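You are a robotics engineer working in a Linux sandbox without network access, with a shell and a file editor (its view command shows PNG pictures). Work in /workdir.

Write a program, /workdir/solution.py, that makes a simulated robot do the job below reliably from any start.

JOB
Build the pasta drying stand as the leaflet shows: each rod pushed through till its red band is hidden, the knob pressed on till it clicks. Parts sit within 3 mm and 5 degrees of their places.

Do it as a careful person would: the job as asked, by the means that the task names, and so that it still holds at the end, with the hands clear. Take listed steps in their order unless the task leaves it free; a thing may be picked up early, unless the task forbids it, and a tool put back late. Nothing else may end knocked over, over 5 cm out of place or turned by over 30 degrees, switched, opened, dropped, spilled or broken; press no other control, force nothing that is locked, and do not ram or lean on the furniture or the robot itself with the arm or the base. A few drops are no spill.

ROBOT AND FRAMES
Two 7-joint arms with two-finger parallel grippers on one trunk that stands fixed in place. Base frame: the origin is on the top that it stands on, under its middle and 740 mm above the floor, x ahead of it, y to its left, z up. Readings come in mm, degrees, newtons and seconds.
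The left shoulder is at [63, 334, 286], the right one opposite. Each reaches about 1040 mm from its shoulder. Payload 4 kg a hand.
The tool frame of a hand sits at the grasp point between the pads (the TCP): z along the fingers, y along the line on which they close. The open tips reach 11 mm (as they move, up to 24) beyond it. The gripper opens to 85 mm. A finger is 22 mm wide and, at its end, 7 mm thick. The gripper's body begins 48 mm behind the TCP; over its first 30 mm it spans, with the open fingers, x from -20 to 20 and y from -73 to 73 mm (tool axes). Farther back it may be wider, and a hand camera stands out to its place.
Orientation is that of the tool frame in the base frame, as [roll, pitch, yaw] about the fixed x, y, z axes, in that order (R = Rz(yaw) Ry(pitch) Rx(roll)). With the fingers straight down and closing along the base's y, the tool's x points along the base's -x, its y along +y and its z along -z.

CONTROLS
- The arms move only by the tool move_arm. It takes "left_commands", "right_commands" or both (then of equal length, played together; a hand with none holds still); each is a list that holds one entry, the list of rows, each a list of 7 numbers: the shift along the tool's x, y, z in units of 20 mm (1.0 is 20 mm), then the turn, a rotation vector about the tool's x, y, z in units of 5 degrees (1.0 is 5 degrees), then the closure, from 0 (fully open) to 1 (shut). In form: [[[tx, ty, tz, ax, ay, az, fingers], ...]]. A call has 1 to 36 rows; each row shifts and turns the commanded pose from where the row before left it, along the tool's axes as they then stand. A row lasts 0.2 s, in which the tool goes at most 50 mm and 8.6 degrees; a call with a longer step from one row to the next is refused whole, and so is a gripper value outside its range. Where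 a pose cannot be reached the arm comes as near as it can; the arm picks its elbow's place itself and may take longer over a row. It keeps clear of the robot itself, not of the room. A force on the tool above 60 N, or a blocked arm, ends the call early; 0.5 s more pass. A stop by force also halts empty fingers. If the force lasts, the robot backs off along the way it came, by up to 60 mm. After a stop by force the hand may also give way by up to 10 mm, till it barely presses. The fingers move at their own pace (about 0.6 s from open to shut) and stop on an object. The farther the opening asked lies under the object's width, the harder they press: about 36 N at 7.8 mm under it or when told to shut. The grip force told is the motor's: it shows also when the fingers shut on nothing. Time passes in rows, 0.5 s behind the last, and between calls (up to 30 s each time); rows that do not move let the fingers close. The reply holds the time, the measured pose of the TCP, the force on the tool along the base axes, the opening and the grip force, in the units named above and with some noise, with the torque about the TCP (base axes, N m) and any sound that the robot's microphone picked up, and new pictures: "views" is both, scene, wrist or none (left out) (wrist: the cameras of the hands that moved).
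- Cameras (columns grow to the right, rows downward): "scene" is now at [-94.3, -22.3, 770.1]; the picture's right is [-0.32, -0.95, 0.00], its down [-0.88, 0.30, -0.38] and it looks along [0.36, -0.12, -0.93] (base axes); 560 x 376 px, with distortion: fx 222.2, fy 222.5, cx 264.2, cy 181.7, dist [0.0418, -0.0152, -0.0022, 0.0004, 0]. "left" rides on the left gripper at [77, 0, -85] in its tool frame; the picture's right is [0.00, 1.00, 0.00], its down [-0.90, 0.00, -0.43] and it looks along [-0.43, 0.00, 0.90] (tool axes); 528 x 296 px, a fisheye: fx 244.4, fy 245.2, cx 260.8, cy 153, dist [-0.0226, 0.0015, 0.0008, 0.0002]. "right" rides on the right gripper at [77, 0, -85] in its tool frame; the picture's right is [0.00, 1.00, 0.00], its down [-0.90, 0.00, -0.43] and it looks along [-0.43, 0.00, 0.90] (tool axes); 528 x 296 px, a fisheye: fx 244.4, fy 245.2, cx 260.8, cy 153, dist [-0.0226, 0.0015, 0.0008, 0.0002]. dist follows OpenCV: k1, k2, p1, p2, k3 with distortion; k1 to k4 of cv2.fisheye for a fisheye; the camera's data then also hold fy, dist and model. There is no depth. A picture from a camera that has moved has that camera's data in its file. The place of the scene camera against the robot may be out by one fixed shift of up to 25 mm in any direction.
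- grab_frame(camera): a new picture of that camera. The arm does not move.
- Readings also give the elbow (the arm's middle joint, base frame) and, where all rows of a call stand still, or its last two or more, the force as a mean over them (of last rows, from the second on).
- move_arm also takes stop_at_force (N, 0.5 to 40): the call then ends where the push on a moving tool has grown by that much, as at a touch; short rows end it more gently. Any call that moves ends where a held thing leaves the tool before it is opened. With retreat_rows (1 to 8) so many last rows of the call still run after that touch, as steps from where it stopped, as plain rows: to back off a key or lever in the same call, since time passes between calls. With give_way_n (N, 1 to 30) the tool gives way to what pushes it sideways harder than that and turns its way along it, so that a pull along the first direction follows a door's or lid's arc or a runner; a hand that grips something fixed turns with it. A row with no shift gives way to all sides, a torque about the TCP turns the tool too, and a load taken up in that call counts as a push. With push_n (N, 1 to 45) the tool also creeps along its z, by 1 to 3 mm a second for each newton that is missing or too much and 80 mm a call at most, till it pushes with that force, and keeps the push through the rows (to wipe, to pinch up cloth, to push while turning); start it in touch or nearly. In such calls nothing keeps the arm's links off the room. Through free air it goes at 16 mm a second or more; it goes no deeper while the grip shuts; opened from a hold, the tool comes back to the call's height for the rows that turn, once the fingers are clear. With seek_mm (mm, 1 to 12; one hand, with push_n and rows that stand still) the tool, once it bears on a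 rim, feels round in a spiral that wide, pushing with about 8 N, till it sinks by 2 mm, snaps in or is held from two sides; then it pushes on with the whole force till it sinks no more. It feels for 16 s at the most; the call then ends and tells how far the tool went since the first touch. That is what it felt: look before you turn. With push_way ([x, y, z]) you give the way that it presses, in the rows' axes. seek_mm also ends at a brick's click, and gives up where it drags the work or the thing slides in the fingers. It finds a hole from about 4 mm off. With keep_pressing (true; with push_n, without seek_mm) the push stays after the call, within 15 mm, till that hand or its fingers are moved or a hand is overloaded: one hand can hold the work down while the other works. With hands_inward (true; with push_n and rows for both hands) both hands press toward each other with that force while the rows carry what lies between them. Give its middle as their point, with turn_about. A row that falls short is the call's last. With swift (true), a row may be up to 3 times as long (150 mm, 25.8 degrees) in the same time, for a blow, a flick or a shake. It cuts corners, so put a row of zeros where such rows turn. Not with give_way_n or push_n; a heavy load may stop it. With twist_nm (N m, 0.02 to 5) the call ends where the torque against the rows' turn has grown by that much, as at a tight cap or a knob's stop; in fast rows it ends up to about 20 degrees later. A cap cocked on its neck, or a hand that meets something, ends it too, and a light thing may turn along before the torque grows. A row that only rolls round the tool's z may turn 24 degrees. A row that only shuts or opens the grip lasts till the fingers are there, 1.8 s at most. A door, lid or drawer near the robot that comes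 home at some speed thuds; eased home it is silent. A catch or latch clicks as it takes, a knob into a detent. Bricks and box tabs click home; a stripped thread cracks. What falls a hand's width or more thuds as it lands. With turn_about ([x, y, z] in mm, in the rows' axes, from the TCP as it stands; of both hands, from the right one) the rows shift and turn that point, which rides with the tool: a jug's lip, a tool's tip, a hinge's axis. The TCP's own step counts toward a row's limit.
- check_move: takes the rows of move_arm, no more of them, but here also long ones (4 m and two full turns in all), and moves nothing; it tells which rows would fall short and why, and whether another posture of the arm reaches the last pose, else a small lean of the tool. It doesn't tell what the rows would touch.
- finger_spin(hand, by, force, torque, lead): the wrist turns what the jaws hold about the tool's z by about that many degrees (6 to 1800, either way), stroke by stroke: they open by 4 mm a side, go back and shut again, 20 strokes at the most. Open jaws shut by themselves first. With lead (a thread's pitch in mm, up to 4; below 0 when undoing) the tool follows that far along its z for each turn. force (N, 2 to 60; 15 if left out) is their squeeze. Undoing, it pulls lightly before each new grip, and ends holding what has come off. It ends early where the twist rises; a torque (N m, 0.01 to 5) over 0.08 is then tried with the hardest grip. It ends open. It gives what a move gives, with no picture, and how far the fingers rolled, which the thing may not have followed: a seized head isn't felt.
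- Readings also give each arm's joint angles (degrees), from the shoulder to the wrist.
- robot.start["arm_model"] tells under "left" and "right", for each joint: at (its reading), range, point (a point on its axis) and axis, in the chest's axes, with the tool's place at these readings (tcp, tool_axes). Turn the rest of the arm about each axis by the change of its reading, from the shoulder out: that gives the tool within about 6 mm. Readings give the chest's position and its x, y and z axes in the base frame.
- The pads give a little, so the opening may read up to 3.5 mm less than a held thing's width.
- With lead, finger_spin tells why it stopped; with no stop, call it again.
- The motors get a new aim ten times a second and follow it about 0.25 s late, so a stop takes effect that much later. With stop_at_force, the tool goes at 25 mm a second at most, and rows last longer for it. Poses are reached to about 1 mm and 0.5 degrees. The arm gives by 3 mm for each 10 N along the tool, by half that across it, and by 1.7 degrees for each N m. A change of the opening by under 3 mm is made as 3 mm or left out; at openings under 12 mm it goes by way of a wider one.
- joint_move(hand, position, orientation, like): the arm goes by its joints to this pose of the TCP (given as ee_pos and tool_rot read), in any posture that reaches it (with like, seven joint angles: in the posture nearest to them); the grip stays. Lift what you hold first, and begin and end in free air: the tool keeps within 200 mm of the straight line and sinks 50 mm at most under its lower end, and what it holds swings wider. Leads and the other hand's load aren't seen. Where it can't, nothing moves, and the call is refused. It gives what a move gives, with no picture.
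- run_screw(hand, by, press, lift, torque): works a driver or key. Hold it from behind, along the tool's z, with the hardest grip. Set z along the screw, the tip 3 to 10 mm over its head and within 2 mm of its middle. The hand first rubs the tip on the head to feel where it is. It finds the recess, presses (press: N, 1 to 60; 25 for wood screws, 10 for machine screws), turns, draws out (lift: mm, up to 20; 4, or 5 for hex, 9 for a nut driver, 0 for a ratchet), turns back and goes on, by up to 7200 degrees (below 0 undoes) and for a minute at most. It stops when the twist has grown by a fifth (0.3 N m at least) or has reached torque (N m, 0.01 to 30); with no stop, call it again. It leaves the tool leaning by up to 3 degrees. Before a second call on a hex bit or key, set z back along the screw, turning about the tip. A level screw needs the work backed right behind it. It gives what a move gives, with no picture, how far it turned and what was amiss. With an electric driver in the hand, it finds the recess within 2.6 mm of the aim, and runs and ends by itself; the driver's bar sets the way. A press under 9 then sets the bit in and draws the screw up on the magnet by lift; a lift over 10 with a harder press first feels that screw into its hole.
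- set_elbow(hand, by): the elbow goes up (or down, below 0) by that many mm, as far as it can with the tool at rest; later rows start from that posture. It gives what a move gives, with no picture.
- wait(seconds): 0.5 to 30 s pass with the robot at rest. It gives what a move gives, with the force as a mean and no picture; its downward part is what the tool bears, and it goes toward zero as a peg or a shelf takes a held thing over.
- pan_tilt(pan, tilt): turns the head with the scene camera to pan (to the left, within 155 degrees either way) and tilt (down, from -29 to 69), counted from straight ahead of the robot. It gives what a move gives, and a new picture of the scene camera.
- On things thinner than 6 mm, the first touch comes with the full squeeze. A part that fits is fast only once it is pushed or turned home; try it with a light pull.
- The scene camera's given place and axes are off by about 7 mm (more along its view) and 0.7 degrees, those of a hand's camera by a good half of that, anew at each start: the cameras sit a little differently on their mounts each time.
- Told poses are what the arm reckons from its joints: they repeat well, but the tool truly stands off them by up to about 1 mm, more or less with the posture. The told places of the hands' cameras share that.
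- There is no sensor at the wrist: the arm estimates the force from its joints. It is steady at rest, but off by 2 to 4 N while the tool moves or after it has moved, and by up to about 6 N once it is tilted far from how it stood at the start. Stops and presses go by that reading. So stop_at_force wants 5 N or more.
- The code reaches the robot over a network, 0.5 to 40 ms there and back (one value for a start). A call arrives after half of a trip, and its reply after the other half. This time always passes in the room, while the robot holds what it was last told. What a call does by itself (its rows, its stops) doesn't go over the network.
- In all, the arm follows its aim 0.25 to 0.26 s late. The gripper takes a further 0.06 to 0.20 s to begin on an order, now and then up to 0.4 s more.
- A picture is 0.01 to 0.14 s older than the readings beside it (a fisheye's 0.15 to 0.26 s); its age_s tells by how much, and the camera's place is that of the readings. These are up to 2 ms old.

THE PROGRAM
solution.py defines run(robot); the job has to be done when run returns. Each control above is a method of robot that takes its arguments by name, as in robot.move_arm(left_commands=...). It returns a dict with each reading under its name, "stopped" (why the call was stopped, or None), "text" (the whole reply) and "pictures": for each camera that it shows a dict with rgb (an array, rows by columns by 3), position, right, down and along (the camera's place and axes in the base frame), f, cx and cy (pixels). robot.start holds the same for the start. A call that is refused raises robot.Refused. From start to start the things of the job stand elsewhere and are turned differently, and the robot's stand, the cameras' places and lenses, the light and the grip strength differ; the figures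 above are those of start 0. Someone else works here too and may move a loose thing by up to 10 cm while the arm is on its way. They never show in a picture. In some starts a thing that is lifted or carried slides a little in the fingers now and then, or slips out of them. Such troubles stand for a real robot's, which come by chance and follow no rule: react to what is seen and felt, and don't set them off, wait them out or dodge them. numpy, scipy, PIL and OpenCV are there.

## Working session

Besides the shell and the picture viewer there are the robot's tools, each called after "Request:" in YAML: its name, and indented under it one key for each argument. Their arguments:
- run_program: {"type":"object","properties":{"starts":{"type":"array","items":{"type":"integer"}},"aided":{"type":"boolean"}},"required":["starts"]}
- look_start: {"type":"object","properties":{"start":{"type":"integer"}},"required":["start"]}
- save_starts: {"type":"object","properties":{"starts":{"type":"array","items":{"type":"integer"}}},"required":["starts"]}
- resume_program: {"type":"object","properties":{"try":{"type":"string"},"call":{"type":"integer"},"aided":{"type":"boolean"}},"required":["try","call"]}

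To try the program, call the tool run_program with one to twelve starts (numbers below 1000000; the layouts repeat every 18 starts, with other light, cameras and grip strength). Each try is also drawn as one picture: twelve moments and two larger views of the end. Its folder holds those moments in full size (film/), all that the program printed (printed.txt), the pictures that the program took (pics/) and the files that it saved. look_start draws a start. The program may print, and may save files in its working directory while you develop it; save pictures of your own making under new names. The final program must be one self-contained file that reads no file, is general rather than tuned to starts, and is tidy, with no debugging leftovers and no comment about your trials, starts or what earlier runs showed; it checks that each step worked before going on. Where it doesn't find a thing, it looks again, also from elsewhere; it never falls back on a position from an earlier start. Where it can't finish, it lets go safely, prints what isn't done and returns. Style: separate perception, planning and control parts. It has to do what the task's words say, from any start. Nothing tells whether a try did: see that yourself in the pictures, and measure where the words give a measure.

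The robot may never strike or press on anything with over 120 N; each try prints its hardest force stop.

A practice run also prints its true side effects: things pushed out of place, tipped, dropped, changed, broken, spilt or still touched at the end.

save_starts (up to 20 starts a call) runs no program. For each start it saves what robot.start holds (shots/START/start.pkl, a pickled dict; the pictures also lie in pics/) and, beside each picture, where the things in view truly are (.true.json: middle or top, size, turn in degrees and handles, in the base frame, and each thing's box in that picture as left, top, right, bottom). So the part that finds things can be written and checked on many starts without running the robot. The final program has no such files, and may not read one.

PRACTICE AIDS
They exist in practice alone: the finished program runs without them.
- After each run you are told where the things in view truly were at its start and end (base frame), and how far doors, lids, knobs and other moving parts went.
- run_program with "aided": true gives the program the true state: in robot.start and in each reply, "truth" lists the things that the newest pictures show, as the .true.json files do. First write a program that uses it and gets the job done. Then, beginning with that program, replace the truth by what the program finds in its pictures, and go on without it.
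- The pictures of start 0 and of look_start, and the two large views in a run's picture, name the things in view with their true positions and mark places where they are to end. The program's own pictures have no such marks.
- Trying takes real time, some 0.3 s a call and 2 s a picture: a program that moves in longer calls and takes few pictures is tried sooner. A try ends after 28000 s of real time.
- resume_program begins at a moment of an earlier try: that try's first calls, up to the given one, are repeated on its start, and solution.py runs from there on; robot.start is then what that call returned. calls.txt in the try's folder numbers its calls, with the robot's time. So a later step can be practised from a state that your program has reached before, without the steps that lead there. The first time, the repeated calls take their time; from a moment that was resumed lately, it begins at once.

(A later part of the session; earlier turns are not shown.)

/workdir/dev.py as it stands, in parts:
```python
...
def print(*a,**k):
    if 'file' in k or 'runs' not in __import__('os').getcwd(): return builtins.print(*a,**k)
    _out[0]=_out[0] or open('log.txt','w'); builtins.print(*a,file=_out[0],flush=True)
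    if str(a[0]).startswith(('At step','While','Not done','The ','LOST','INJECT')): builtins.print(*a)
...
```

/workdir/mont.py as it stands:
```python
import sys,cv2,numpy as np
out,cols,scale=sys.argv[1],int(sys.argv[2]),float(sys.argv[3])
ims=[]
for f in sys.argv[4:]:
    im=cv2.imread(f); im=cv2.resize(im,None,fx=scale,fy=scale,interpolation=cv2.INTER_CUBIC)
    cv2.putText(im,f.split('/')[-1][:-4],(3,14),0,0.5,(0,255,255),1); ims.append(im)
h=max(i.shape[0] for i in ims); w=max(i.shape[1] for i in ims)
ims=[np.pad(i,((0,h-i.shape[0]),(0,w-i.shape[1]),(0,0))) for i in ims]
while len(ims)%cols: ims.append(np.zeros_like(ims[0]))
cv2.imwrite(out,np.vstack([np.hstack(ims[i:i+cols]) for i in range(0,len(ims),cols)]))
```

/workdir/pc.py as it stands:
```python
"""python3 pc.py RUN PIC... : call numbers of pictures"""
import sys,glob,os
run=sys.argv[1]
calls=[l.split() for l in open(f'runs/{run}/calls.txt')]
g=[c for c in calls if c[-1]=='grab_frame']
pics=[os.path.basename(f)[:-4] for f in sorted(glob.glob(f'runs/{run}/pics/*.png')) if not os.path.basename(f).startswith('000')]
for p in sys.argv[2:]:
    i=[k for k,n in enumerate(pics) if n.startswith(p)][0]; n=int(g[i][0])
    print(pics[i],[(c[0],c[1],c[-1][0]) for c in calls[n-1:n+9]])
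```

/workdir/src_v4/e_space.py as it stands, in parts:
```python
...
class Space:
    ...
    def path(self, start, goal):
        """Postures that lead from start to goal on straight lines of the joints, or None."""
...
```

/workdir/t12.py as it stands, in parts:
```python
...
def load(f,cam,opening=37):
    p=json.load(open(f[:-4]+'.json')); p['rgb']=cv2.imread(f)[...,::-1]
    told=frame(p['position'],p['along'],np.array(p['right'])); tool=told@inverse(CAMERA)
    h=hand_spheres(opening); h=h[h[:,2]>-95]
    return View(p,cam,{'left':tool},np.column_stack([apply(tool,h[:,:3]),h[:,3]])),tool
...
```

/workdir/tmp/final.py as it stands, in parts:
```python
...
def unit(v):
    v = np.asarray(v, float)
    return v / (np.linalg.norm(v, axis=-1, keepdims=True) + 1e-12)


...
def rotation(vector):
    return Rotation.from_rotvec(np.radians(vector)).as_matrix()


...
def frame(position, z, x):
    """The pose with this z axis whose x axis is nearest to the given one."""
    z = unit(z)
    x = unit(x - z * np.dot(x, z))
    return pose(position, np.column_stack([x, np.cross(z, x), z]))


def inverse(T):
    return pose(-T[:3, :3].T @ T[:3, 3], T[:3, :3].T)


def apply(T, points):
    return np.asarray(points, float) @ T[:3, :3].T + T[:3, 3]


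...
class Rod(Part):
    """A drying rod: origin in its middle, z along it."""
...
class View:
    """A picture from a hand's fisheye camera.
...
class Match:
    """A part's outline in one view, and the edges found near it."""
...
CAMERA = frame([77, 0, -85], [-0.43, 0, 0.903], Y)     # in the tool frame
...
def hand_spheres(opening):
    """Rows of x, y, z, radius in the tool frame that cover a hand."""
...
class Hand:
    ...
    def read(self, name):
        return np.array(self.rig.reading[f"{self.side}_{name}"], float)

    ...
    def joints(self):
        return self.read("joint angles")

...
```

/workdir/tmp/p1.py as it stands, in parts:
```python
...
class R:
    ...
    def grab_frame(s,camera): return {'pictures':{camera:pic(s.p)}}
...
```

```bash
cd /workdir && cat > tmp/hs.py <<'E'
import glob,re,collections
H=collections.defaultdict(list); R=[]
for f in sorted(glob.glob('runs/03[3-9]_*/log.txt')):
    for l in open(f):
        if l.startswith(' hold'):
            fr=re.findall(r'(\d+)/(\d+)',l); op=float(l.split()[-1])
            fr=[(int(a),int(b)) for a,b in fr]
            kind='rod' if op<20 else 'post' if op<43 else 'bar'
            H[kind].append((sum(a for a,b in fr[1:])/(3+sum(b for a,b in fr[1:])),f[5:18],l.strip()))
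        if l.startswith(' rod '):
            fr=[(int(a),int(b)) for a,b in re.findall(r'(\d+)/(\d+)',l.split('|')[0])]
            R.append((fr[-1][0]/(fr[-1][1]+3),f[5:18],l.strip()))
for k,v in H.items():
    v.sort(); print(k,len(v))
    for x in v[:14 if k=='rod' else 6]: print('  %.2f'%x[0],x[1],x[2])
R.sort(); print(len(R))
for x in R[:15]: print('  %.2f'%x[0],x[1],x[2])
E
python3 tmp/hs.py
```

```text
rod 527
  0.00 037_start145/ hold [-0.    0.08 -0.15 -0.02  0.09  0.09] 22/38 0/10 11.5
  0.00 037_start145/ hold [-0.    0.19  0.37 -0.03  0.3   0.33] 23/37 0/10 11.5
  0.00 037_start145/ hold [-0.    0.25  0.63 -0.04  0.38  0.37] 23/36 0/10 11.5
  0.00 037_start145/ hold [-0.01  0.11 -0.2  -0.02  0.1   0.1 ] 22/38 0/10 11.5
  0.00 039_start163/ hold [ 0.   -0.29  0.01  0.11  0.63  0.06] 15/34 0/7 0/5 11.6
  0.00 039_start163/ hold [ 3.28 -4.43  3.04  5.27 10.19  2.12] 5/40 0/13 0/1 11.6
  0.10 038_start159/ hold [ 9.03  1.67 -8.34  0.24 -5.95 -0.59] 7/18 1/7 11.5
  0.20 037_start147/ hold [  0.36   2.23 -21.69  -0.79  -5.    -1.67] 4/15 2/7 11.7
  0.22 038_start156/ hold [-0.02  1.52  0.08  0.81 -0.09  0.7 ] 37/73 6/14 0/10 11.5
  0.30 038_start156/ hold [-0.32  0.77  0.25 -0.29  0.57 -0.04] 27/73 8/14 0/10 11.5
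  0.30 037_start147/ hold [-1.97  0.11  1.44 -0.33 -0.22 -0.21] 29/53 6/7 0/10 11.7
  0.33 038_start156/ hold [-10.06   0.89  18.09   0.47  -1.57   0.41] 30/77 9/14 0/10 11.5
  0.35 037_start147/ hold [-0.86 -0.14 -0.73 -0.35 -0.09 -0.25] 26/55 7/7 0/10 11.7
  0.37 038_start156/ hold [-2.78  2.74  7.32  2.13 -0.31  1.65] 38/73 10/14 0/10 11.5
bar 98
  0.00 037_start150/ hold [ 2.46 -0.83 -7.28 -0.3  -9.9   2.34] 22/74 0/28 50.0
  0.00 037_start150/ hold [ 5.14  0.57  2.17  0.06  0.31 -0.28] 44/89 0/28 50.0
  0.19 037_start145/ hold [ 0.01 -0.18  0.55  0.09  0.18  0.15] 52/55 6/28 49.9
  0.19 037_start145/ hold [ 0.01 -0.35  0.58  0.12  0.18  0.17] 52/55 6/28 49.9
  0.19 038_start157/ hold [-0.23 -0.31  1.14  0.05  0.01 -0.02] 52/55 6/28 49.9
  0.19 038_start160/ hold [ 0.22  0.58  1.93  0.46  0.25 -0.2 ] 53/63 6/28 50.0
post 55
  0.00 033_start126/ hold [ 0.49  0.6   1.52 -0.11 -0.04  0.18] 44/58 37.6
  0.00 033_start126/ hold [ 0.62  0.96  1.75 -0.51 -0.03  0.22] 44/58 37.6
  0.00 033_start126/ hold [-0.1   0.49 -0.8  -0.21  0.4   0.17] 46/59 38.0
  0.00 033_start126/ hold [-0.12  0.32 -0.73  0.03  0.4   0.14] 46/59 38.0
  0.82 037_start144/ hold [-0.29  1.18 -2.08 -0.16 -0.18 -0.15] 44/57 32/36 37.1
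  0.82 033_start130/ hold [ 0.09  0.59  0.32  0.12  0.07 -0.15] 46/53 14/14 37.4
930
  0.00 033_start130/ rod [ 0.19  0.26 -0.54 -0.05 -0.2   0.03] 80/101 7/7 0/10 | 41/64 44/61
  0.00 033_start130/ rod [ 0.25  0.08 -0.62 -0.01  0.06  0.02] 83/102 7/7 0/10 | 45/65 48/61
  0.00 033_start130/ rod [ 0.25  0.29  0.46 -0.05 -0.33 -0.16] 73/98 7/8 0/10 | 46/66 45/61
  0.00 033_start130/ rod [ 0.35  0.18 -1.4  -0.03  0.64 -0.09] 78/105 7/7 0/10 | 47/65 42/59
  0.00 033_start130/ rod [ 0.37  0.33 -0.89 -0.06 -0.03 -0.09] 73/93 7/7 0/10 | 48/58 48/61
  0.00 033_start130/ rod [-0.05  0.08  0.37 -0.02 -0.46  0.13] 71/96 7/7 0/10 | 46/62 28/28
  0.00 033_start131/ rod [ 0.25 -0.6  -0.57  0.12  0.76  0.3 ] 84/105 7/7 0/10 | 52/68 39/42
  0.00 033_start131/ rod [ 0.44 -0.3  -1.25  0.04  0.72  0.1 ] 86/104 7/7 0/10 | 50/60 48/61
  0.00 033_start131/ rod [-0.01 -0.54  0.06  0.09  0.09  0.09] 74/89 7/7 0/10 | 45/56 28/28
  0.00 033_start131/ rod [-0.3  -0.31  1.05  0.06 -0.21  0.54] 83/102 7/7 0/10 | 49/62 41/56
  0.00 033_start131/ rod [-1.08 -0.52 -0.04  0.09  0.49  0.38] 93/111 9/10 0/10 | 50/62 45/61
  0.00 037_start145/ rod [ 0.06  0.07 -0.65 -0.01  0.11  0.03] 221/248 21/21 0/30 | 142/178 131/177
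  0.00 037_start145/ rod [ 0.13  0.44 -0.29 -0.04  0.14  0.29] 77/95 14/14 0/10 | 37/56 38/42
  0.00 037_start145/ rod [ 0.15 -0.   -0.22 -0.    0.    0.02] 188/232 9/14 0/30 | 105/155 42/42
  0.00 037_start145/ rod [ 0.25  0.46 -0.46 -0.09  0.53  0.25] 79/94 8/10 0/10 | 54/72 47/60
```

```bash
cd /workdir && cat data.py | head -60; cat ov.py; sed -n 1,117p src/a_head.py; head -3 runs/038_start155/joints.txt
```

```text
import pickle,glob,numpy as np
def survey(s):
    return pickle.load(open(glob.glob(f'/workdir/runs/0[01][09]_start{s}/log.pkl')[0],'rb'))
def truth(s):
    out=[]
    for h,p,r,t in survey(s):
        for x in (t or []):
            if not any(y['name']==x['name'] and np.abs(np.subtract(y['centre'],x['centre'])).max()<3 for y in out): out.append(x)
    return out
exec(open('/workdir/dev.py').read())
def overlay(fit,out,scale=3,crop=None,cols=2):
    ims=[]
    for vi,v in enumerate(fit.views):
        im=cv2.resize(np.uint8(v.rgb[...,::-1]*(0.55+0.45*v.clear[...,None])),None,fx=scale,fy=scale,interpolation=cv2.INTER_CUBIC)
        for m in fit.matches:
            if m.view is not v or not len(m.points): continue
            p=copy.copy(m.part)
            L=fit.base_in_camera(v,m.part)@m.part.pose
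            px=v.pixels(apply(L,m.points)); miss=((px-m.edges)*m.normals).sum(1)+fit.change[fit.slots[v]][6]
            for q,f,e in zip(px,m.found,miss):
                c=(0,255,0) if f and abs(e)<0.5 else (0,255,255) if f and abs(e)<0.9 else (0,0,255) if f else (255,0,255)
                cv2.circle(im,tuple(np.int32(((q+0.5)*scale-0.5)*16)),20,c,-1,cv2.LINE_AA,4)
        if crop is not None:
            c=crop[vi] if isinstance(crop,list) else crop
            im=im[c[1]*scale:c[3]*scale,c[0]*scale:c[2]*scale]
        ims.append(im)
    h=max(i.shape[0] for i in ims); w=max(i.shape[1] for i in ims)
    ims=[np.pad(i,((0,h-i.shape[0]),(0,w-i.shape[1]),(0,0))) for i in ims]
    cols=min(cols,len(ims))
    while len(ims)%cols: ims.append(np.zeros_like(ims[0]))
    cv2.imwrite(out,np.vstack([np.hstack(ims[i:i+cols]) for i in range(0,len(ims),cols)]))
def d6(T): return np.r_[T[:3,3],rotation_vector(T[:3,:3])].round(2)
def refresh(views):
    for v in views: v.table,v.wood,v.warm,v.brown,v.red=v.materials()
    return views
"""Builds the pasta drying stand with two arms.

The order is the leaflet's: lower foot bar, upper foot bar, post, the nine rods
from the bottom up, knob.  Lengths are in mm and angles in degrees; a pose is a
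4x4 matrix in the base frame.

Parts of this file:
  geometry    poses, and the shapes of the kit's parts
  perception  finding parts in pictures and fitting their outlines
  planning    kinematics, clearances, paths, grips and places
  control     moving the arms, and the steps of the job with their checks
"""
import collections
import contextlib
import copy
import functools
import itertools

import cv2
import numpy as np
from scipy import linalg, ndimage
from scipy.spatial.transform import Rotation


class Trouble(Exception):
    """A step did not work as planned."""


# =============================================================================
# Geometry
# =============================================================================

X, Y, Z = np.eye(3)


def unit(v):
    v = np.asarray(v, float)
    return v / (np.linalg.norm(v, axis=-1, keepdims=True) + 1e-12)


def heading(azimuth):
    """The level direction at this azimuth."""
    return np.array([np.cos(np.radians(azimuth)), np.sin(np.radians(azimuth)), 0.0])


def azimuth_of(v):
    return float(np.degrees(np.arctan2(v[1], v[0])))


def wrap(angle, period=360.0):
    return (angle + period / 2) % period - period / 2


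def rotation(vector):
    return Rotation.from_rotvec(np.radians(vector)).as_matrix()


def rotation_vector(matrix):
    return np.degrees(Rotation.from_matrix(matrix).as_rotvec())


def roll_pitch_yaw(matrix):
    roll = np.degrees(np.arctan2(matrix[2, 1], matrix[2, 2]))
    rest = matrix @ rotation(-roll * X)
    return [float(roll), *np.degrees(np.arctan2([-rest[2, 0], -rest[0, 1]], [rest[2, 2], rest[1, 1]])).tolist()]


def pose(position=(0, 0, 0), axes=None):
    result = np.eye(4)
    result[:3, 3] = position
    if axes is not None:
        result[:3, :3] = axes
    return result


def frame(position, z, x):
    """The pose with this z axis whose x axis is nearest to the given one."""
    z = unit(z)
    x = unit(x - z * np.dot(x, z))
    return pose(position, np.column_stack([x, np.cross(z, x), z]))


def inverse(T):
    return pose(-T[:3, :3].T @ T[:3, 3], T[:3, :3].T)


def apply(T, points):
    return np.asarray(points, float) @ T[:3, :3].T + T[:3, 3]


def shifted(T, offset):
    return pose(offset) @ T


def turned(T, vector, about):
    """The pose turned by a rotation vector (base axes) about a point."""
    return pose(about, rotation(vector)) @ pose(-np.asarray(about, float)) @ T


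def separation(A, B):
    """Distance and angle between two poses."""
    return (float(np.linalg.norm(A[:3, 3] - B[:3, 3])),
            float(np.linalg.norm(rotation_vector(A[:3, :3].T @ B[:3, :3]))))


def between(A, B, share):
    turn = rotation_vector(B[:3, :3] @ A[:3, :3].T)
    return pose(A[:3, 3] + share * (B[:3, 3] - A[:3, 3]), rotation(share * turn) @ A[:3, :3])


def segment_distances(points, starts, ends):
    """Distance of each point (rows) from each segment (columns)."""
    run = ends - starts
    offset = points[..., None, :] - starts
    share = np.clip((offset * run).sum(-1) / ((run * run).sum(-1) + 1e-9), 0, 1)
    return np.linalg.norm(offset - share[..., None] * run, axis=-1)

2.9 [290.2, 134.7, 337.0] [24.8, 17.7, 1.0, 88.3, -16.0, 101.7, 148.6] [211.4, -780.7, 284.9] [-56.1, 24.5, 24.0, 80.8, -10.1, 76.7, -99.4] 85.3 85.3 
6.9 [288.5, 325.4, 272.2] [-1.9, 1.0, 24.4, 118.4, -19.9, 78.0, 122.3] [211.5, -780.7, 284.8] [-56.1, 24.5, 24.0, 80.8, -10.1, 76.7, -99.4] 85.3 85.3 
11.9 [332.0, 224.6, 268.0] [16.9, -3.8, -2.5, 118.3, -1.8, 59.3, -18.7] [211.4, -780.8, 284.8] [-56.1, 24.5, 24.0, 80.8, -10.1, 76.7, -99.4] 85.3 85.3 
```

```bash
cd /workdir && cat > tmp/ds.py <<'E'
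# pictures of parts in the hand, from earlier runs
exec(open('/workdir/ov.py').read())
import json,os,re,ast
CAM=frame([77,0,-85],[-0.43,0,0.90],np.array([0,1.,0]))
out=[]
for run in sorted(glob.glob('runs/03[789]_*')):
    if not os.path.exists(run+'/step3.pkl'): continue
    job=pickle.load(open(run+'/step3.pkl','rb'))
    calls=[l.split() for l in open(run+'/calls.txt')]
    g=[float(c[1]) for c in calls if c[-1]=='grab_frame']
    pics=[f for f in sorted(glob.glob(run+'/pics/*.png')) if not os.path.basename(f).startswith('000')]
    J=[]
    for l in open(run+'/joints.txt'):
        rest=l.split(']')[-1].split(); J.append((float(l.split()[0]),float(rest[0]),float(rest[1])))
    J=np.array(J); last={'left':85,'right':85}; count={'left':0,'right':0}
    for t,f in zip(g,pics):
        side=f.split('_')[-1][:-4]; k=np.searchsorted(J[:,0],t+0.01)-1
        col=1 if side=='left' else 2
        op=J[k,col]
        if not 10<op<13: continue
        k0=k
        while 10<J[k0,col]<13: k0-=1
        count[side]=count[side]+1 if last[side]==k0 else 0; last[side]=k0
        if count[side]>1: continue
        out.append((run,f,side,count[side],job.hands[col-1].camera))
pickle.dump(out,open('tmp/ds.pkl','wb')); print(len(out))
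E
python3 tmp/ds.py; cat src/d_kin.py | sed -n 1,101p; sed -n 1,80p src/e_space.py
```

```text
428

# =============================================================================
# Planning: kinematics
# =============================================================================

class Chain:
    """Forward and inverse kinematics of one arm."""

    def __init__(self, start, side):
        model = start["arm_model"][side]
        chest = pose(start["chest position"], np.array(start["chest axes"]).T)
        self.limits = np.array(model["range"], float)
        self.points = apply(chest, model["point"])
        self.axes = unit(np.array(model["axis"]) @ chest[:3, :3].T)
        self.tool = chest @ pose(model["tcp"], np.array(model["tool_axes"]).T)
        upright = self.forward(-np.array(model["at"], float))
        self.tool, self.points, self.axes = upright
        self.tool = frame(self.tool[:3, 3], self.tool[:3, 2], self.tool[:3, 0])
        self.shoulder = np.array([*self.points[0, :2], self.points[1, 2]])
        heights = [*self.points[[1, 3, 5], 2], self.tool[2, 3]]
        self.upper_arm, self.forearm, self.hand = np.diff(heights)
        self.signs = np.sign(self.axes[:, 1] + self.axes[:, 2])

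    def forward(self, q):
        """Tool pose, joint points and joint axes; q may be a stack of postures."""
        q = np.asarray(q, float)
        stack = np.radians(q.reshape(-1, 7))
        turns = Rotation.from_rotvec((stack[..., None] * self.axes).reshape(-1, 3))
        turns = turns.as_matrix().reshape(-1, 7, 3, 3)
        links = np.tile(np.eye(4), (len(stack), 7, 1, 1))
        links[..., :3, :3] = turns
        links[..., :3, 3] = self.points - np.einsum("njab,jb->nja", turns, self.points)
        for j in range(1, 7):
            links[:, j] = links[:, j - 1] @ links[:, j]
        points = np.einsum("njab,jb->nja", links[..., :3, :3], self.points) + links[..., :3, 3]
        axes = np.einsum("njab,jb->nja", links[..., :3, :3], self.axes)
        result = links[:, 6] @ self.tool, points, axes
        return tuple(r[0] for r in result) if q.ndim == 1 else result

    def jacobian(self, q):
        """The tool pose, and the tool's shift (in units of 300 mm) and turn by each joint."""
        tool, points, axes = self.forward(q)
        return tool, np.vstack([np.cross(axes, tool[:3, 3] - points).T / 300, axes.T])

    def follow(self, q, target):
        """The posture near q that reaches the target, or None."""
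        q = np.array(q, float)
        for _ in range(25):
            tool, J = self.jacobian(q)
            error = np.r_[(target[:3, 3] - tool[:3, 3]) / 300,
                          np.radians(rotation_vector(target[:3, :3] @ tool[:3, :3].T))]
            if np.linalg.norm(error) < 5e-4:
                return q
            step = np.degrees(J.T @ np.linalg.solve(J @ J.T + 2e-4 * np.eye(6), error))
            q += step * min(1.0, 15 / np.abs(step).max())
        return None

    def room(self, q):
        """How far the nearest joint is from its end."""
        return float(np.minimum(q - self.limits[:, 0], self.limits[:, 1] - q).min())

    def agility(self, q):
        """How readily the tool moves in its worst direction; near 0, joints would whirl round."""
        return np.linalg.svd(self.jacobian(q)[1], compute_uv=False)[-1]

    def postures(self, target):
        """Elbow-up postures that reach the target, the most relaxed first."""
        line = target[:3, 3] - self.hand * target[:3, 2] - self.shoulder
        reach, a, b = np.linalg.norm(line), self.upper_arm, self.forearm
        if not 245 < reach < a + b - 12:
            return
        line = line / reach
        up = unit(Z - line * line[2])
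        lift = np.arccos((a * a + reach * reach - b * b) / (2 * a * reach))
        guesses = []
        for swivel in (0, 15, -15, 30, -30, 45, -45):
            upper = np.cos(lift) * line + np.sin(lift) * rotation(line * swivel) @ up
            fore = unit(line * reach - upper * a)
            hinge = unit(np.cross(upper, fore))
            elbow = np.column_stack([np.cross(hinge, upper), hinge, upper])
            wrist = np.column_stack([np.cross(hinge, fore), hinge, fore])
            bend = np.degrees(np.arccos(upper @ fore))
            rest = wrist.T @ target[:3, :3] @ self.tool[:3, :3].T
            for flips in itertools.product((1, -1), repeat=2):
                q = self.signs * np.r_[zyz(elbow, flips[0]), bend, zyz(rest, flips[1])]
                if self.room(q) > 0 and max(abs(q[2]), abs(q[4])) < 125:
                    cost = (abs(swivel) + 0.25 * (abs(q[2]) + abs(q[4]))
                            + 2 * max(0, 25 - self.room(q)))
                    guesses.append((cost, q))
        for _, guess in sorted(guesses, key=lambda g: g[0]):
            q = self.follow(guess, target)
            if q is not None and self.room(q) > 3:
                yield q


def zyz(matrix, flip):
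    """Euler angles about z, y, z; flip is the sign of the middle one."""
    return np.degrees([np.arctan2(flip * matrix[1, 2], flip * matrix[0, 2]),
                       flip * np.arccos(np.clip(matrix[2, 2], -1, 1)),
                       np.arctan2(flip * matrix[2, 1], -flip * matrix[2, 0])])


# =============================================================================
# Planning: clearances and paths
# =============================================================================

CAMERA = frame([77, 0, -85], [-0.43, 0, 0.903], Y)     # in the tool frame
OPEN = 85.0
MAST = [(-10, 0, 0, -10, 0, 40, 60), (-70, 0, 105, 45, 0, 105, 36),
        (-10, 0, 60, -160, 0, 700, 30), (-160, 0, 750, -120, 0, 760, 95)]


def finger_reach(opening):
    """How far the finger tips stand beyond the TCP."""
    return float(np.interp(opening, [0, 25, 38, 51, 70, 85], [24.3, 23.8, 22.6, 20.8, 16.4, 11]))


def hand_spheres(opening):
    """Rows of x, y, z, radius in the tool frame that cover a hand."""
    half, tip = opening / 2, finger_reach(opening)
    finger = [(x, half + 3.5, tip - back, 4) for x in (-7, 0, 7) for back in (4, 12)]
    finger += [(x, half + 7.5, tip - 18, 5.5) for x in (-4, 4)]
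    finger += [(x, half + 8, tip - 26, 8) for x in (-4, 4)]
    finger += [(0, half + 12, tip - 44, 13), (0, 30 + 0.55 * half, -56, 19)]
    spheres = finger + [(x, -y, z, r) for x, y, z, r in finger]
    spheres += [(0, 0, -70, 24), (0, 22, -88, 30), (0, -22, -88, 30), (0, 0, -115, 42)]
    spheres += [(0, 0, z, 47) for z in (-160, -205, -255, -305)]
    spheres += [(84, y, -100, 22) for y in (-10, 10)] + [(55, 0, -120, 24)]
    return np.array(spheres, float)


def spheres_along(capsules, spacing=1.0):
    """Rows of x, y, z, radius that fill these capsules."""
    rows = []
    for capsule in np.asarray(capsules, float).reshape(-1, 7):
        start, end, radius = capsule[:3], capsule[3:6], capsule[6]
        count = 1 + int(np.ceil(np.linalg.norm(end - start) / (spacing * radius + 8)))
        rows += [(*point, radius) for point in np.linspace(start, end, count)]
    return np.array(rows).reshape(-1, 4)


def limb_spheres(chain, postures):
    """Tool poses, and spheres that cover upper arm and forearm, for a stack of postures."""
    tools, points, _ = chain.forward(postures)
    shoulder, elbow, wrist = points[:, 1, None], points[:, 3, None], points[:, 5, None]
    share = np.linspace(0.2, 1, 6)[None, :, None]
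    centres = np.concatenate([shoulder + share * (elbow - shoulder),
                              elbow + share * (wrist - elbow)], axis=1)
    return tools, centres, np.repeat([56.0, 48.0], 6)


def arm_spheres(chain, q, opening, behind=-np.inf):
    """Spheres that cover an arm, and its hand as far back along the tool as given."""
    hand = hand_spheres(opening)
    hand = hand[hand[:, 2] > behind]
    tools, centres, radii = limb_spheres(chain, q[None])
    return np.vstack([np.column_stack([apply(tools[0], hand[:, :3]), hand[:, 3]]),
                      np.column_stack([centres[0], radii])])


def sphere_gap(some, others):
    return (np.linalg.norm(some[:, None, :3] - others[:, :3], axis=-1) - some[:, 3:] - others[:, 3]).min()


class Space:
    """What one arm has to keep clear of."""

    def __init__(self, chain, capsules, ground, opening, load=()):
        self.chain = chain
        self.capsules = np.array([*MAST, *capsules], float)
        self.column = np.array([[*chain.shoulder[:2], 0, *chain.shoulder, 56]])
        self.ground = ground
        self.carried = np.vstack([hand_spheres(opening), spheres_along(load)])

    def gaps(self, centres, radii, capsules):
        apart = segment_distances(centres, capsules[:, :3], capsules[:, 3:6]) - capsules[:, 6]
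        return apart.min(-1) - radii

    def room_gaps(self, centres, radii):
        return np.minimum(self.gaps(centres, radii, self.capsules), self.ground.gaps(centres, radii))
```

```bash
cd /workdir && cat > tmp/sw.py <<'E'
exec(open('/workdir/ov.py').read())
import json,os
D=pickle.load(open('tmp/ds.pkl','rb'))
def load(f,cam,opening=11.5):
    j=json.load(open(f[:-4]+'.json')); j['rgb']=cv2.imread(f)[...,::-1]
    told=frame(j['position'],j['along'],np.array(j['right'])); tool=told@inverse(CAMERA)
    h=hand_spheres(opening); h=h[h[:,2]>-95]
    return View(j,cam,{cam.side:tool},np.column_stack([apply(tool,h[:,:3]),h[:,3]]))
def score(part,view,guess):
    m=Match(view,part,inverse(view.pose)@view.tools[part.carrier]@guess,2.5,())
    w=np.where(m.kinds==RIM,1,3)
    return (w*np.where(m.found,1,-0.7)).sum()
offs=np.arange(-140,150,3.)
res=[]
for run,f,side,n,cam in D:
    v=load(f,cam); rod=Rod(None); rod.carrier=side
    lean=0
    if n==0:
        t=v.tools[side]; lean=np.degrees(np.arcsin(t[2,0]))
    ax=rotation(-lean*Y)@X if False else (v.tools[side][:3,:3].T@unit(v.tools[side][:3,0]*[1,1,0]) if n==0 else res[-1][4])
    s=np.array([score(rod,v,frame(15*Z-o*ax+0*X,ax,Z)) for o in offs])
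    s=ndimage.gaussian_filter1d(s,0.6)
    res.append((f,n,offs[s.argmax()],s,ax))
pickle.dump(res,open('tmp/sw.pkl','wb'))
print(collections.Counter((n,o) for f,n,o,s,ax in res))
E
time python3 tmp/sw.py
```

```text
Counter({(0, np.float64(127.0)): 127, (1, np.float64(130.0)): 91, (1, np.float64(127.0)): 69, (0, np.float64(130.0)): 34, (0, np.float64(124.0)): 27, (1, np.float64(133.0)): 10, (1, np.float64(124.0)): 9, (0, np.float64(-47.0)): 8, (1, np.float64(-47.0)): 8, (1, np.float64(109.0)): 5, (1, np.float64(112.0)): 4, (0, np.float64(-44.0)): 4, (0, np.float64(133.0)): 3, (1, np.float64(-44.0)): 3, (1, np.float64(148.0)): 3, (0, np.float64(121.0)): 3, (1, np.float64(106.0)): 2, (0, np.float64(112.0)): 2, (1, np.float64(118.0)): 2, (0, np.float64(-32.0)): 1, (1, np.float64(-32.0)): 1, (1, np.float64(94.0)): 1, (0, np.float64(115.0)): 1, (0, np.float64(85.0)): 1, (1, np.float64(85.0)): 1, (1, np.float64(103.0)): 1, (0, np.float64(31.0)): 1, (1, np.float64(25.0)): 1, (0, np.float64(67.0)): 1, (0, np.float64(118.0)): 1, (1, np.float64(121.0)): 1, (1, np.float64(-53.0)): 1, (1, np.float64(115.0)): 1})
real	1m44.260s
user	1m43.614s
sys	0m0.287s
```

```bash
cd /workdir && cat > tmp/sw2.py <<'E'
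import pickle,numpy as np
res=pickle.load(open('tmp/sw.pkl','rb')); offs=np.arange(-140,150,3.)
odd=[]
for f,n,o,s,ax in res:
    if not(120<o<134 or -50<o<-43):
        near=lambda c:s[np.abs(offs-c)<8].max()
        print(f[5:],n,o,'best %.0f'%s.max(),'at128 %.0f at115 %.0f'%(near(128),near(115)))
        odd.append(f)
m=[]
for f,n,o,s,ax in res:
    if 120<o<134: m.append((s.max()-s[np.abs(offs-o)>16].max(),s.max(),n,f))
m.sort(); print(np.percentile([x[0] for x in m],[0,1,5,20,50,80]).round())
print(m[:5])
open('tmp/odd.txt','w').write(' '.join(odd))
E
python3 tmp/sw2.py; python3 mont.py tmp/m.png 5 0.5 $(cat tmp/odd.txt)
```

```text
037_start144/pics/184_right.png 1 106.0 best 30 at128 28 at115 24
037_start144/pics/539_right.png 0 112.0 best 35 at128 9 at115 35
037_start144/pics/541_right.png 1 112.0 best 43 at128 12 at115 43
037_start145/pics/539_right.png 0 -32.0 best 44 at128 -4 at115 -7
037_start145/pics/541_right.png 1 -32.0 best 43 at128 -6 at115 -8
037_start147/pics/447_right.png 1 148.0 best 16 at128 9 at115 -19
037_start152/pics/195_right.png 1 109.0 best 30 at128 23 at115 30
037_start152/pics/243_right.png 1 94.0 best 22 at128 16 at115 17
037_start152/pics/508_right.png 0 115.0 best 34 at128 3 at115 34
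037_start152/pics/510_right.png 1 112.0 best 29 at128 -3 at115 29
038_start154/pics/026_right.png 0 85.0 best 43 at128 -6 at115 -1
038_start154/pics/030_right.png 1 85.0 best 25 at128 -8 at115 -4
038_start156/pics/472_right.png 1 148.0 best 28 at128 22 at115 -3
038_start157/pics/254_right.png 1 103.0 best 31 at128 30 at115 13
038_start160/pics/441_right.png 1 148.0 best 27 at128 26 at115 -0
039_start163/pics/025_right.png 0 31.0 best 87 at128 -17 at115 -14
039_start163/pics/028_right.png 1 25.0 best 85 at128 -19 at115 -15
039_start163/pics/170_right.png 0 67.0 best 64 at128 -4 at115 -13
039_start163/pics/316_right.png 0 118.0 best 57 at128 44 at115 57
039_start163/pics/318_right.png 1 118.0 best 44 at128 32 at115 44
039_start171/pics/028_left.png 1 -53.0 best 30 at128 -6 at115 -39
039_start171/pics/149_right.png 1 115.0 best 22 at128 20 at115 22
039_start171/pics/519_right.png 1 118.0 best 26 at128 25 at115 26
039_start172/pics/195_right.png 1 106.0 best 30 at128 29 at115 23
039_start172/pics/431_right.png 1 109.0 best 25 at128 25 at115 25
039_start178/pics/179_right.png 1 109.0 best 24 at128 13 at115 24
039_start178/pics/278_right.png 1 109.0 best 30 at128 27 at115 30
039_start178/pics/332_right.png 1 112.0 best 26 at128 23 at115 26
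039_start178/pics/520_right.png 1 109.0 best 21 at128 18 at115 21
039_start178/pics/561_right.png 0 112.0 best 36 at128 4 at115 36
039_start178/pics/563_right.png 1 112.0 best 39 at128 5 at115 39
[ 0.  2.  5. 15. 26. 30.]
[(np.float64(0.21976584654947473), np.float64(26.673896095552497), 1, 'runs/039_start178/pics/226_right.png'), (np.float64(0.4953564031380715), np.float64(30.776492255451483), 1, 'runs/039_start172/pics/254_right.png'), (np.float64(1.064609805945011), np.float64(23.07580699544688), 1, 'runs/039_start178/pics/471_right.png'), (np.float64(1.2729342326919095), np.float64(31.70866081210381), 1, 'runs/039_start172/pics/301_right.png'), (np.float64(1.7278058999498462), np.float64(22.65460259886819), 1, 'runs/039_start172/pics/388_right.png')]
```

View /workdir/tmp/m.png

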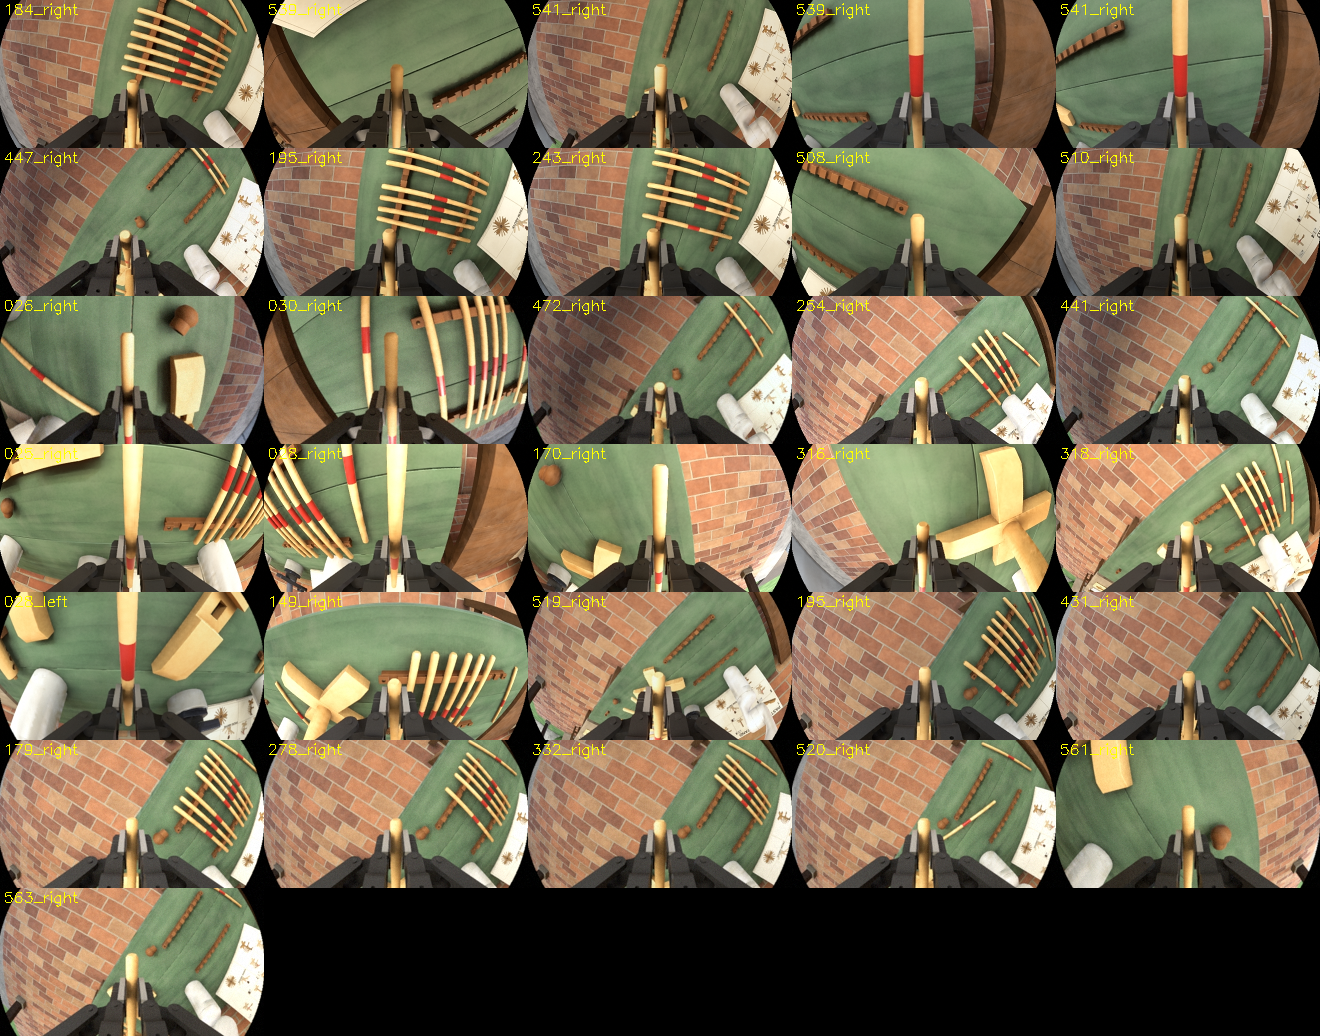

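```bash
cd /workdir && python3 pc.py 040_start205 126 171 215 470; P=runs/040_start205/pics; python3 mont.py tmp/m.png 2 1.2 $P/126_right.png $P/132_right.png $P/171_right.png $P/177_right.png $P/215_right.png $P/222_right.png; cat > solution.py <<'E'
def run(robot):
    r = robot.start
    print("\n".join(l for l in r["text"].splitlines() if l.startswith(("right_ee","right_tool","right_ft","right_gripper_w", "heard", "time"))), r["stopped"])
    for cam in ("right",):
        r = robot.grab_frame(camera=cam)
        for t in r.get("truth", []):
            if "rod" in t["name"] and t["centre"][2] < 140 and t["centre"][1] > -550:
                print(cam, t["centre"], t["yaw"], t.get("tilt"))
E
```

```text
126_right [('103', '254.8', 'g'), ('104', '256.3', 'm'), ('105', '258.1', 'm'), ('106', '259.8', 'm'), ('107', '260.7', 'm'), ('108', '262.2', 'm'), ('109', '262.2', 'g'), ('110', '266.3', 'm'), ('111', '266.4', 'g'), ('112', '266.5', 'g')]
171_right [('144', '321.1', 'g'), ('145', '322.9', 'm'), ('146', '324.6', 'm'), ('147', '326.1', 'm'), ('148', '327.0', 'm'), ('149', '328.6', 'm'), ('150', '328.6', 'g'), ('151', '333.4', 'm'), ('152', '333.5', 'g'), ('153', '333.6', 'g')]
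215_right [('185', '390.4', 'g'), ('186', '392.3', 'm'), ('187', '394.0', 'm'), ('188', '395.5', 'm'), ('189', '396.4', 'm'), ('190', '397.9', 'm'), ('191', '398.0', 'g'), ('192', '401.8', 'm'), ('193', '401.9', 'g'), ('194', '401.9', 'g')]
470_right [('428', '755.5', 'g'), ('429', '757.3', 'm'), ('430', '759.0', 'm'), ('431', '760.7', 'm'), ('432', '761.6', 'm'), ('433', '763.2', 'm'), ('434', '763.2', 'g'), ('435', '767.3', 'm'), ('436', '767.4', 'g'), ('437', '767.4', 'g')]
```

View /workdir/tmp/m.png

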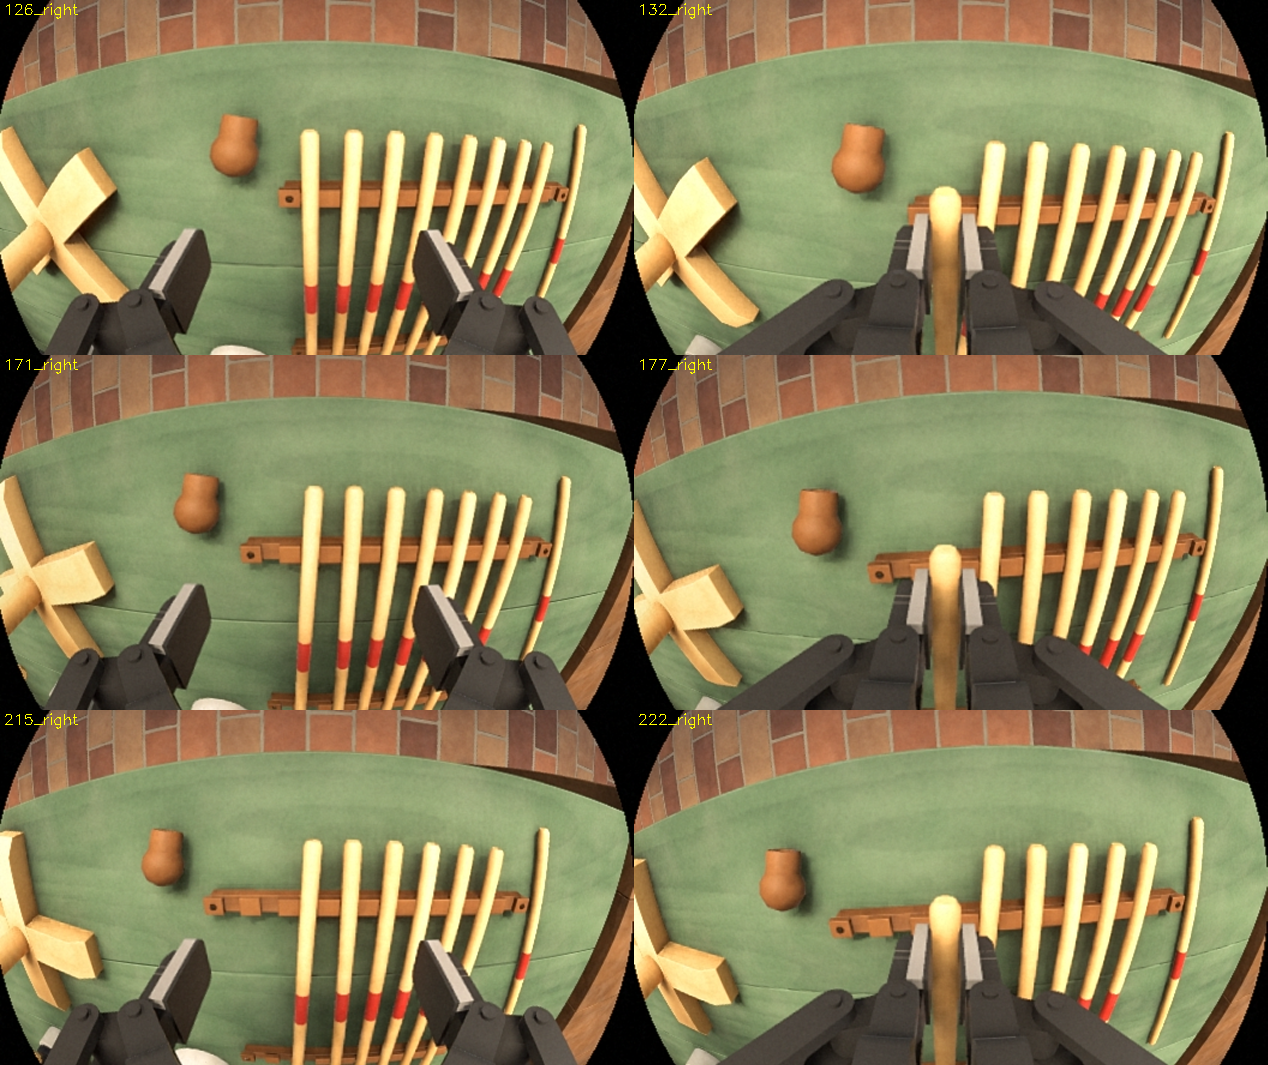

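Request:
resume_program:
  try: "040_start205"
  call: 105
  aided: true

```text
start 205: the program ran to its end; ended at 258 s after 1 calls; force stops 0; side effects: ps post is still touched; ps rod is still touched; picture: runs/049_start205/film.png
truly, at the start (base frame, mm): lower foot bar middle [171.0, -208.0, 15.0], turned 102.0 degrees; upper foot bar middle [212.0, 32.0, 15.0], turned -16.0 degrees; drilled post middle [219.0, 162.0, 27.0], turned 90.0 degrees; drying rod middle [247.0, -717.0, 6.0], turned 11.0 degrees; drying rod middle [225.0, -627.0, 18.0], turned 180.0 degrees; drying rod middle [225.0, -598.0, 18.0], turned 180.0 degrees; drying rod middle [225.0, -569.0, 18.0], turned 180.0 degrees; drying rod middle [225.0, -541.0, 18.0], turned 180.0 degrees; drying rod middle [225.0, -512.0, 18.0], turned 180.0 degrees; drying rod middle [225.0, -483.0, 18.0], turned 180.0 degrees; drying rod middle [225.0, -454.0, 18.0], turned 180.0 degrees; drying rod middle [225.0, -425.0, 18.0], turned 180.0 degrees; acorn knob middle [303.0, -194.0, 17.0], turned -13.0 degrees
truly, at the end (base frame, mm): lower foot bar middle [279.0, -120.0, 15.0], turned -59.0 degrees; upper foot bar middle [279.0, -120.0, 15.0], turned -149.0 degrees; drilled post middle [279.0, -121.0, 174.0], turned 119.0 degrees; drying rod middle [247.0, -717.0, 6.0], turned 11.0 degrees; drying rod middle [225.0, -627.0, 18.0], turned 180.0 degrees; drying rod middle [225.0, -598.0, 18.0], turned 180.0 degrees; drying rod middle [225.0, -569.0, 18.0], turned 180.0 degrees; drying rod middle [225.0, -541.0, 18.0], turned 180.0 degrees; drying rod middle [225.0, -512.0, 18.0], turned 180.0 degrees; drying rod middle [225.0, -483.0, 18.0], turned 180.0 degrees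; drying rod middle [225.0, -444.0, 22.0], turned 175.0 degrees; drying rod middle [225.0, -424.0, 18.0], turned 180.0 degrees; acorn knob middle [364.0, -373.0, 16.0], turned -71.0 degrees
time: 258.1
right_ee_pos: [352.4, -427.2, 35.9]
right_tool_rot: [179.9, -0.4, -0.3]
right_ft_force: [0.5, 0.2, 1.2]
right_gripper_width: 22.0 None
right [225.0, -541.0, 18.0] 180.0 5
right [225.0, -512.0, 18.0] 180.0 6
right [225.0, -483.0, 18.0] 180.0 6
right [225.0, -444.0, 22.0] 175.0 19
right [225.0, -424.0, 18.0] 180.0 4
```

```bash
cd /workdir && grep -h "take rod" runs/03[78]_*/log.txt | awk '{print $(NF-1)}' | sort | uniq -c; grep -h "check rod" runs/03[78]_*/log.txt | sed 's/[][]/ /g' | awk '{printf "%d\n", ($4<0?-$4:$4)+0.5}' | sort -n | uniq -c
```

```text
     86 22
      4 29
     86 36
     96 0
     43 1
      7 2
      1 3
      3 4
      6 5
      9 6
     15 7
      3 8
      3 9
```

```bash
cd /workdir && cp tmp/final_v4.py solution.py; cat > tmp/rk.py <<'E'
import glob,re,numpy as np,json
rows=[]
for run in sorted(glob.glob('runs/03[3-8]_*')):
    try: L=open(run+'/log.txt').read().split('\n'); JJ=open(run+'/joints.txt').read().split('\n')
    except: continue
    J=[]
    for l in JJ:
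        if not l: continue
        v=re.findall(r'\[([^\]]*)\]',l); rest=l.split(']')[-1].split()
        J.append([float(l.split()[0]),*eval(v[2]),float(rest[1])])
    J=np.array(J); T=[]
    for i,l in enumerate(L):
        if l.startswith('take rod right'):
            c=[float(x) for x in re.findall(r'-?\d+\.?\d*',l)]
            chk=[x for x in L[i+1:i+12] if x.startswith('check rod')]
            if not chk: continue
            d=[float(x) for x in re.findall(r'-?\d+\.\d*',chk[0])][:3]
            k=[j for j in range(len(J)) if J[j,0]>c[-1] and J[j,4]<13]
            if not k: continue
            T.append((c[:3],c[-2],d,J[k[0]-1]))
    s=''
    for a,b in zip(T,T[1:]):
        if a[0][2]>13 and b[0][2]>13 and abs(abs(a[0][1]-b[0][1])-29)<5:
            slots=np.array([-657,-627,-598,-569,-541,-512,-483,-454,-425.]); 
            best=None
            for off in (0,50,100,150,200,250):
                e=[np.abs(slots+off-t[0][1]).min() for t in T if t[0][2]>13]
                m=np.mean(e)+ (10 if max(t[0][1] for t in T if t[0][2]>13)>-420+off or min(t[0][1] for t in T if t[0][2]>13)<-662+off else 0)
                if best is None or m<best[0]: best=(m,off)
            sl=slots+best[1]; y=sl[np.abs(sl-a[0][1]).argmin()]
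            toward=(a[3][2]-y)*np.sign(b[0][1]-a[0][1])
            rows.append((toward,a[3][3],a[1],abs(b[2][1])>3.5,abs(a[2][1])>3.5))
            s+=' %.1f/%.0f%s'%(toward,a[3][3],'*' if abs(b[2][1])>3.5 else '')
    print(run[5:],s)
R=np.array(rows,float)
for lo,hi in ((-5,-1),(-1,0),(0,1),(1,2),(2,3),(3,9)):
    m=(R[:,0]>=lo)&(R[:,0]<hi); print(lo,hi,m.sum(),R[m,3].mean().round(2) if m.any() else '')
E
python3 tmp/rk.py
```

```text
033_start126  1.3/36* 1.7/34* 3.3/35*
033_start127 
033_start130  -0.9/33 1.3/32
033_start131  0.6/35 -2.8/36 -0.5/34
034_start129 
035_start129 
036_start139 
037_start144  0.4/34* 2.0/34* 1.7/34* 2.4/32* 2.5/33*
037_start145  -0.9/34 -1.0/33 -0.3/33 0.5/32*
037_start146  -0.9/34 0.1/35 0.0/35
037_start147  0.9/35* -1.3/37* 1.5/34* 1.8/36*
037_start148  -0.7/34 -1.2/33 -0.5/32* 1.4/31*
037_start149  1.2/34* 2.7/34* 1.9/34* 2.3/34* 1.0/34
037_start150  -0.5/34 0.6/34* 0.3/36*
037_start151  1.2/35* 1.6/35 -0.7/34
037_start152  -0.5/36* 0.2/36 0.9/35
038_start153  1.5/35* 1.8/34* 2.3/34* 1.7/32* 2.7/33*
038_start154  0.1/34
038_start155  -1.7/32 -1.3/33 1.6/35 -1.0/33
038_start156  0.7/34* 1.0/34* 1.5/35* -0.1/33 1.8/34*
038_start157  -0.3/34 -1.3/33 -1.1/33 -0.6/34 -0.6/32
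038_start158  0.2/34* -0.1/36 0.2/34* -0.7/36*
038_start159  -0.6/35 0.4/36 0.1/35 0.4/36 1.4/36 0.9/34
038_start160  -0.6/34 -1.0/34 -1.2/34 -0.4/32 0.1/33
038_start161  -0.6/34 -0.7/34 -0.7/35 -1.0/34 -0.6/32
-5 -1 8 0.12
-1 0 27 0.11
0 1 19 0.42
1 2 20 0.75
2 3 7 1.0
3 9 1 1.0
```

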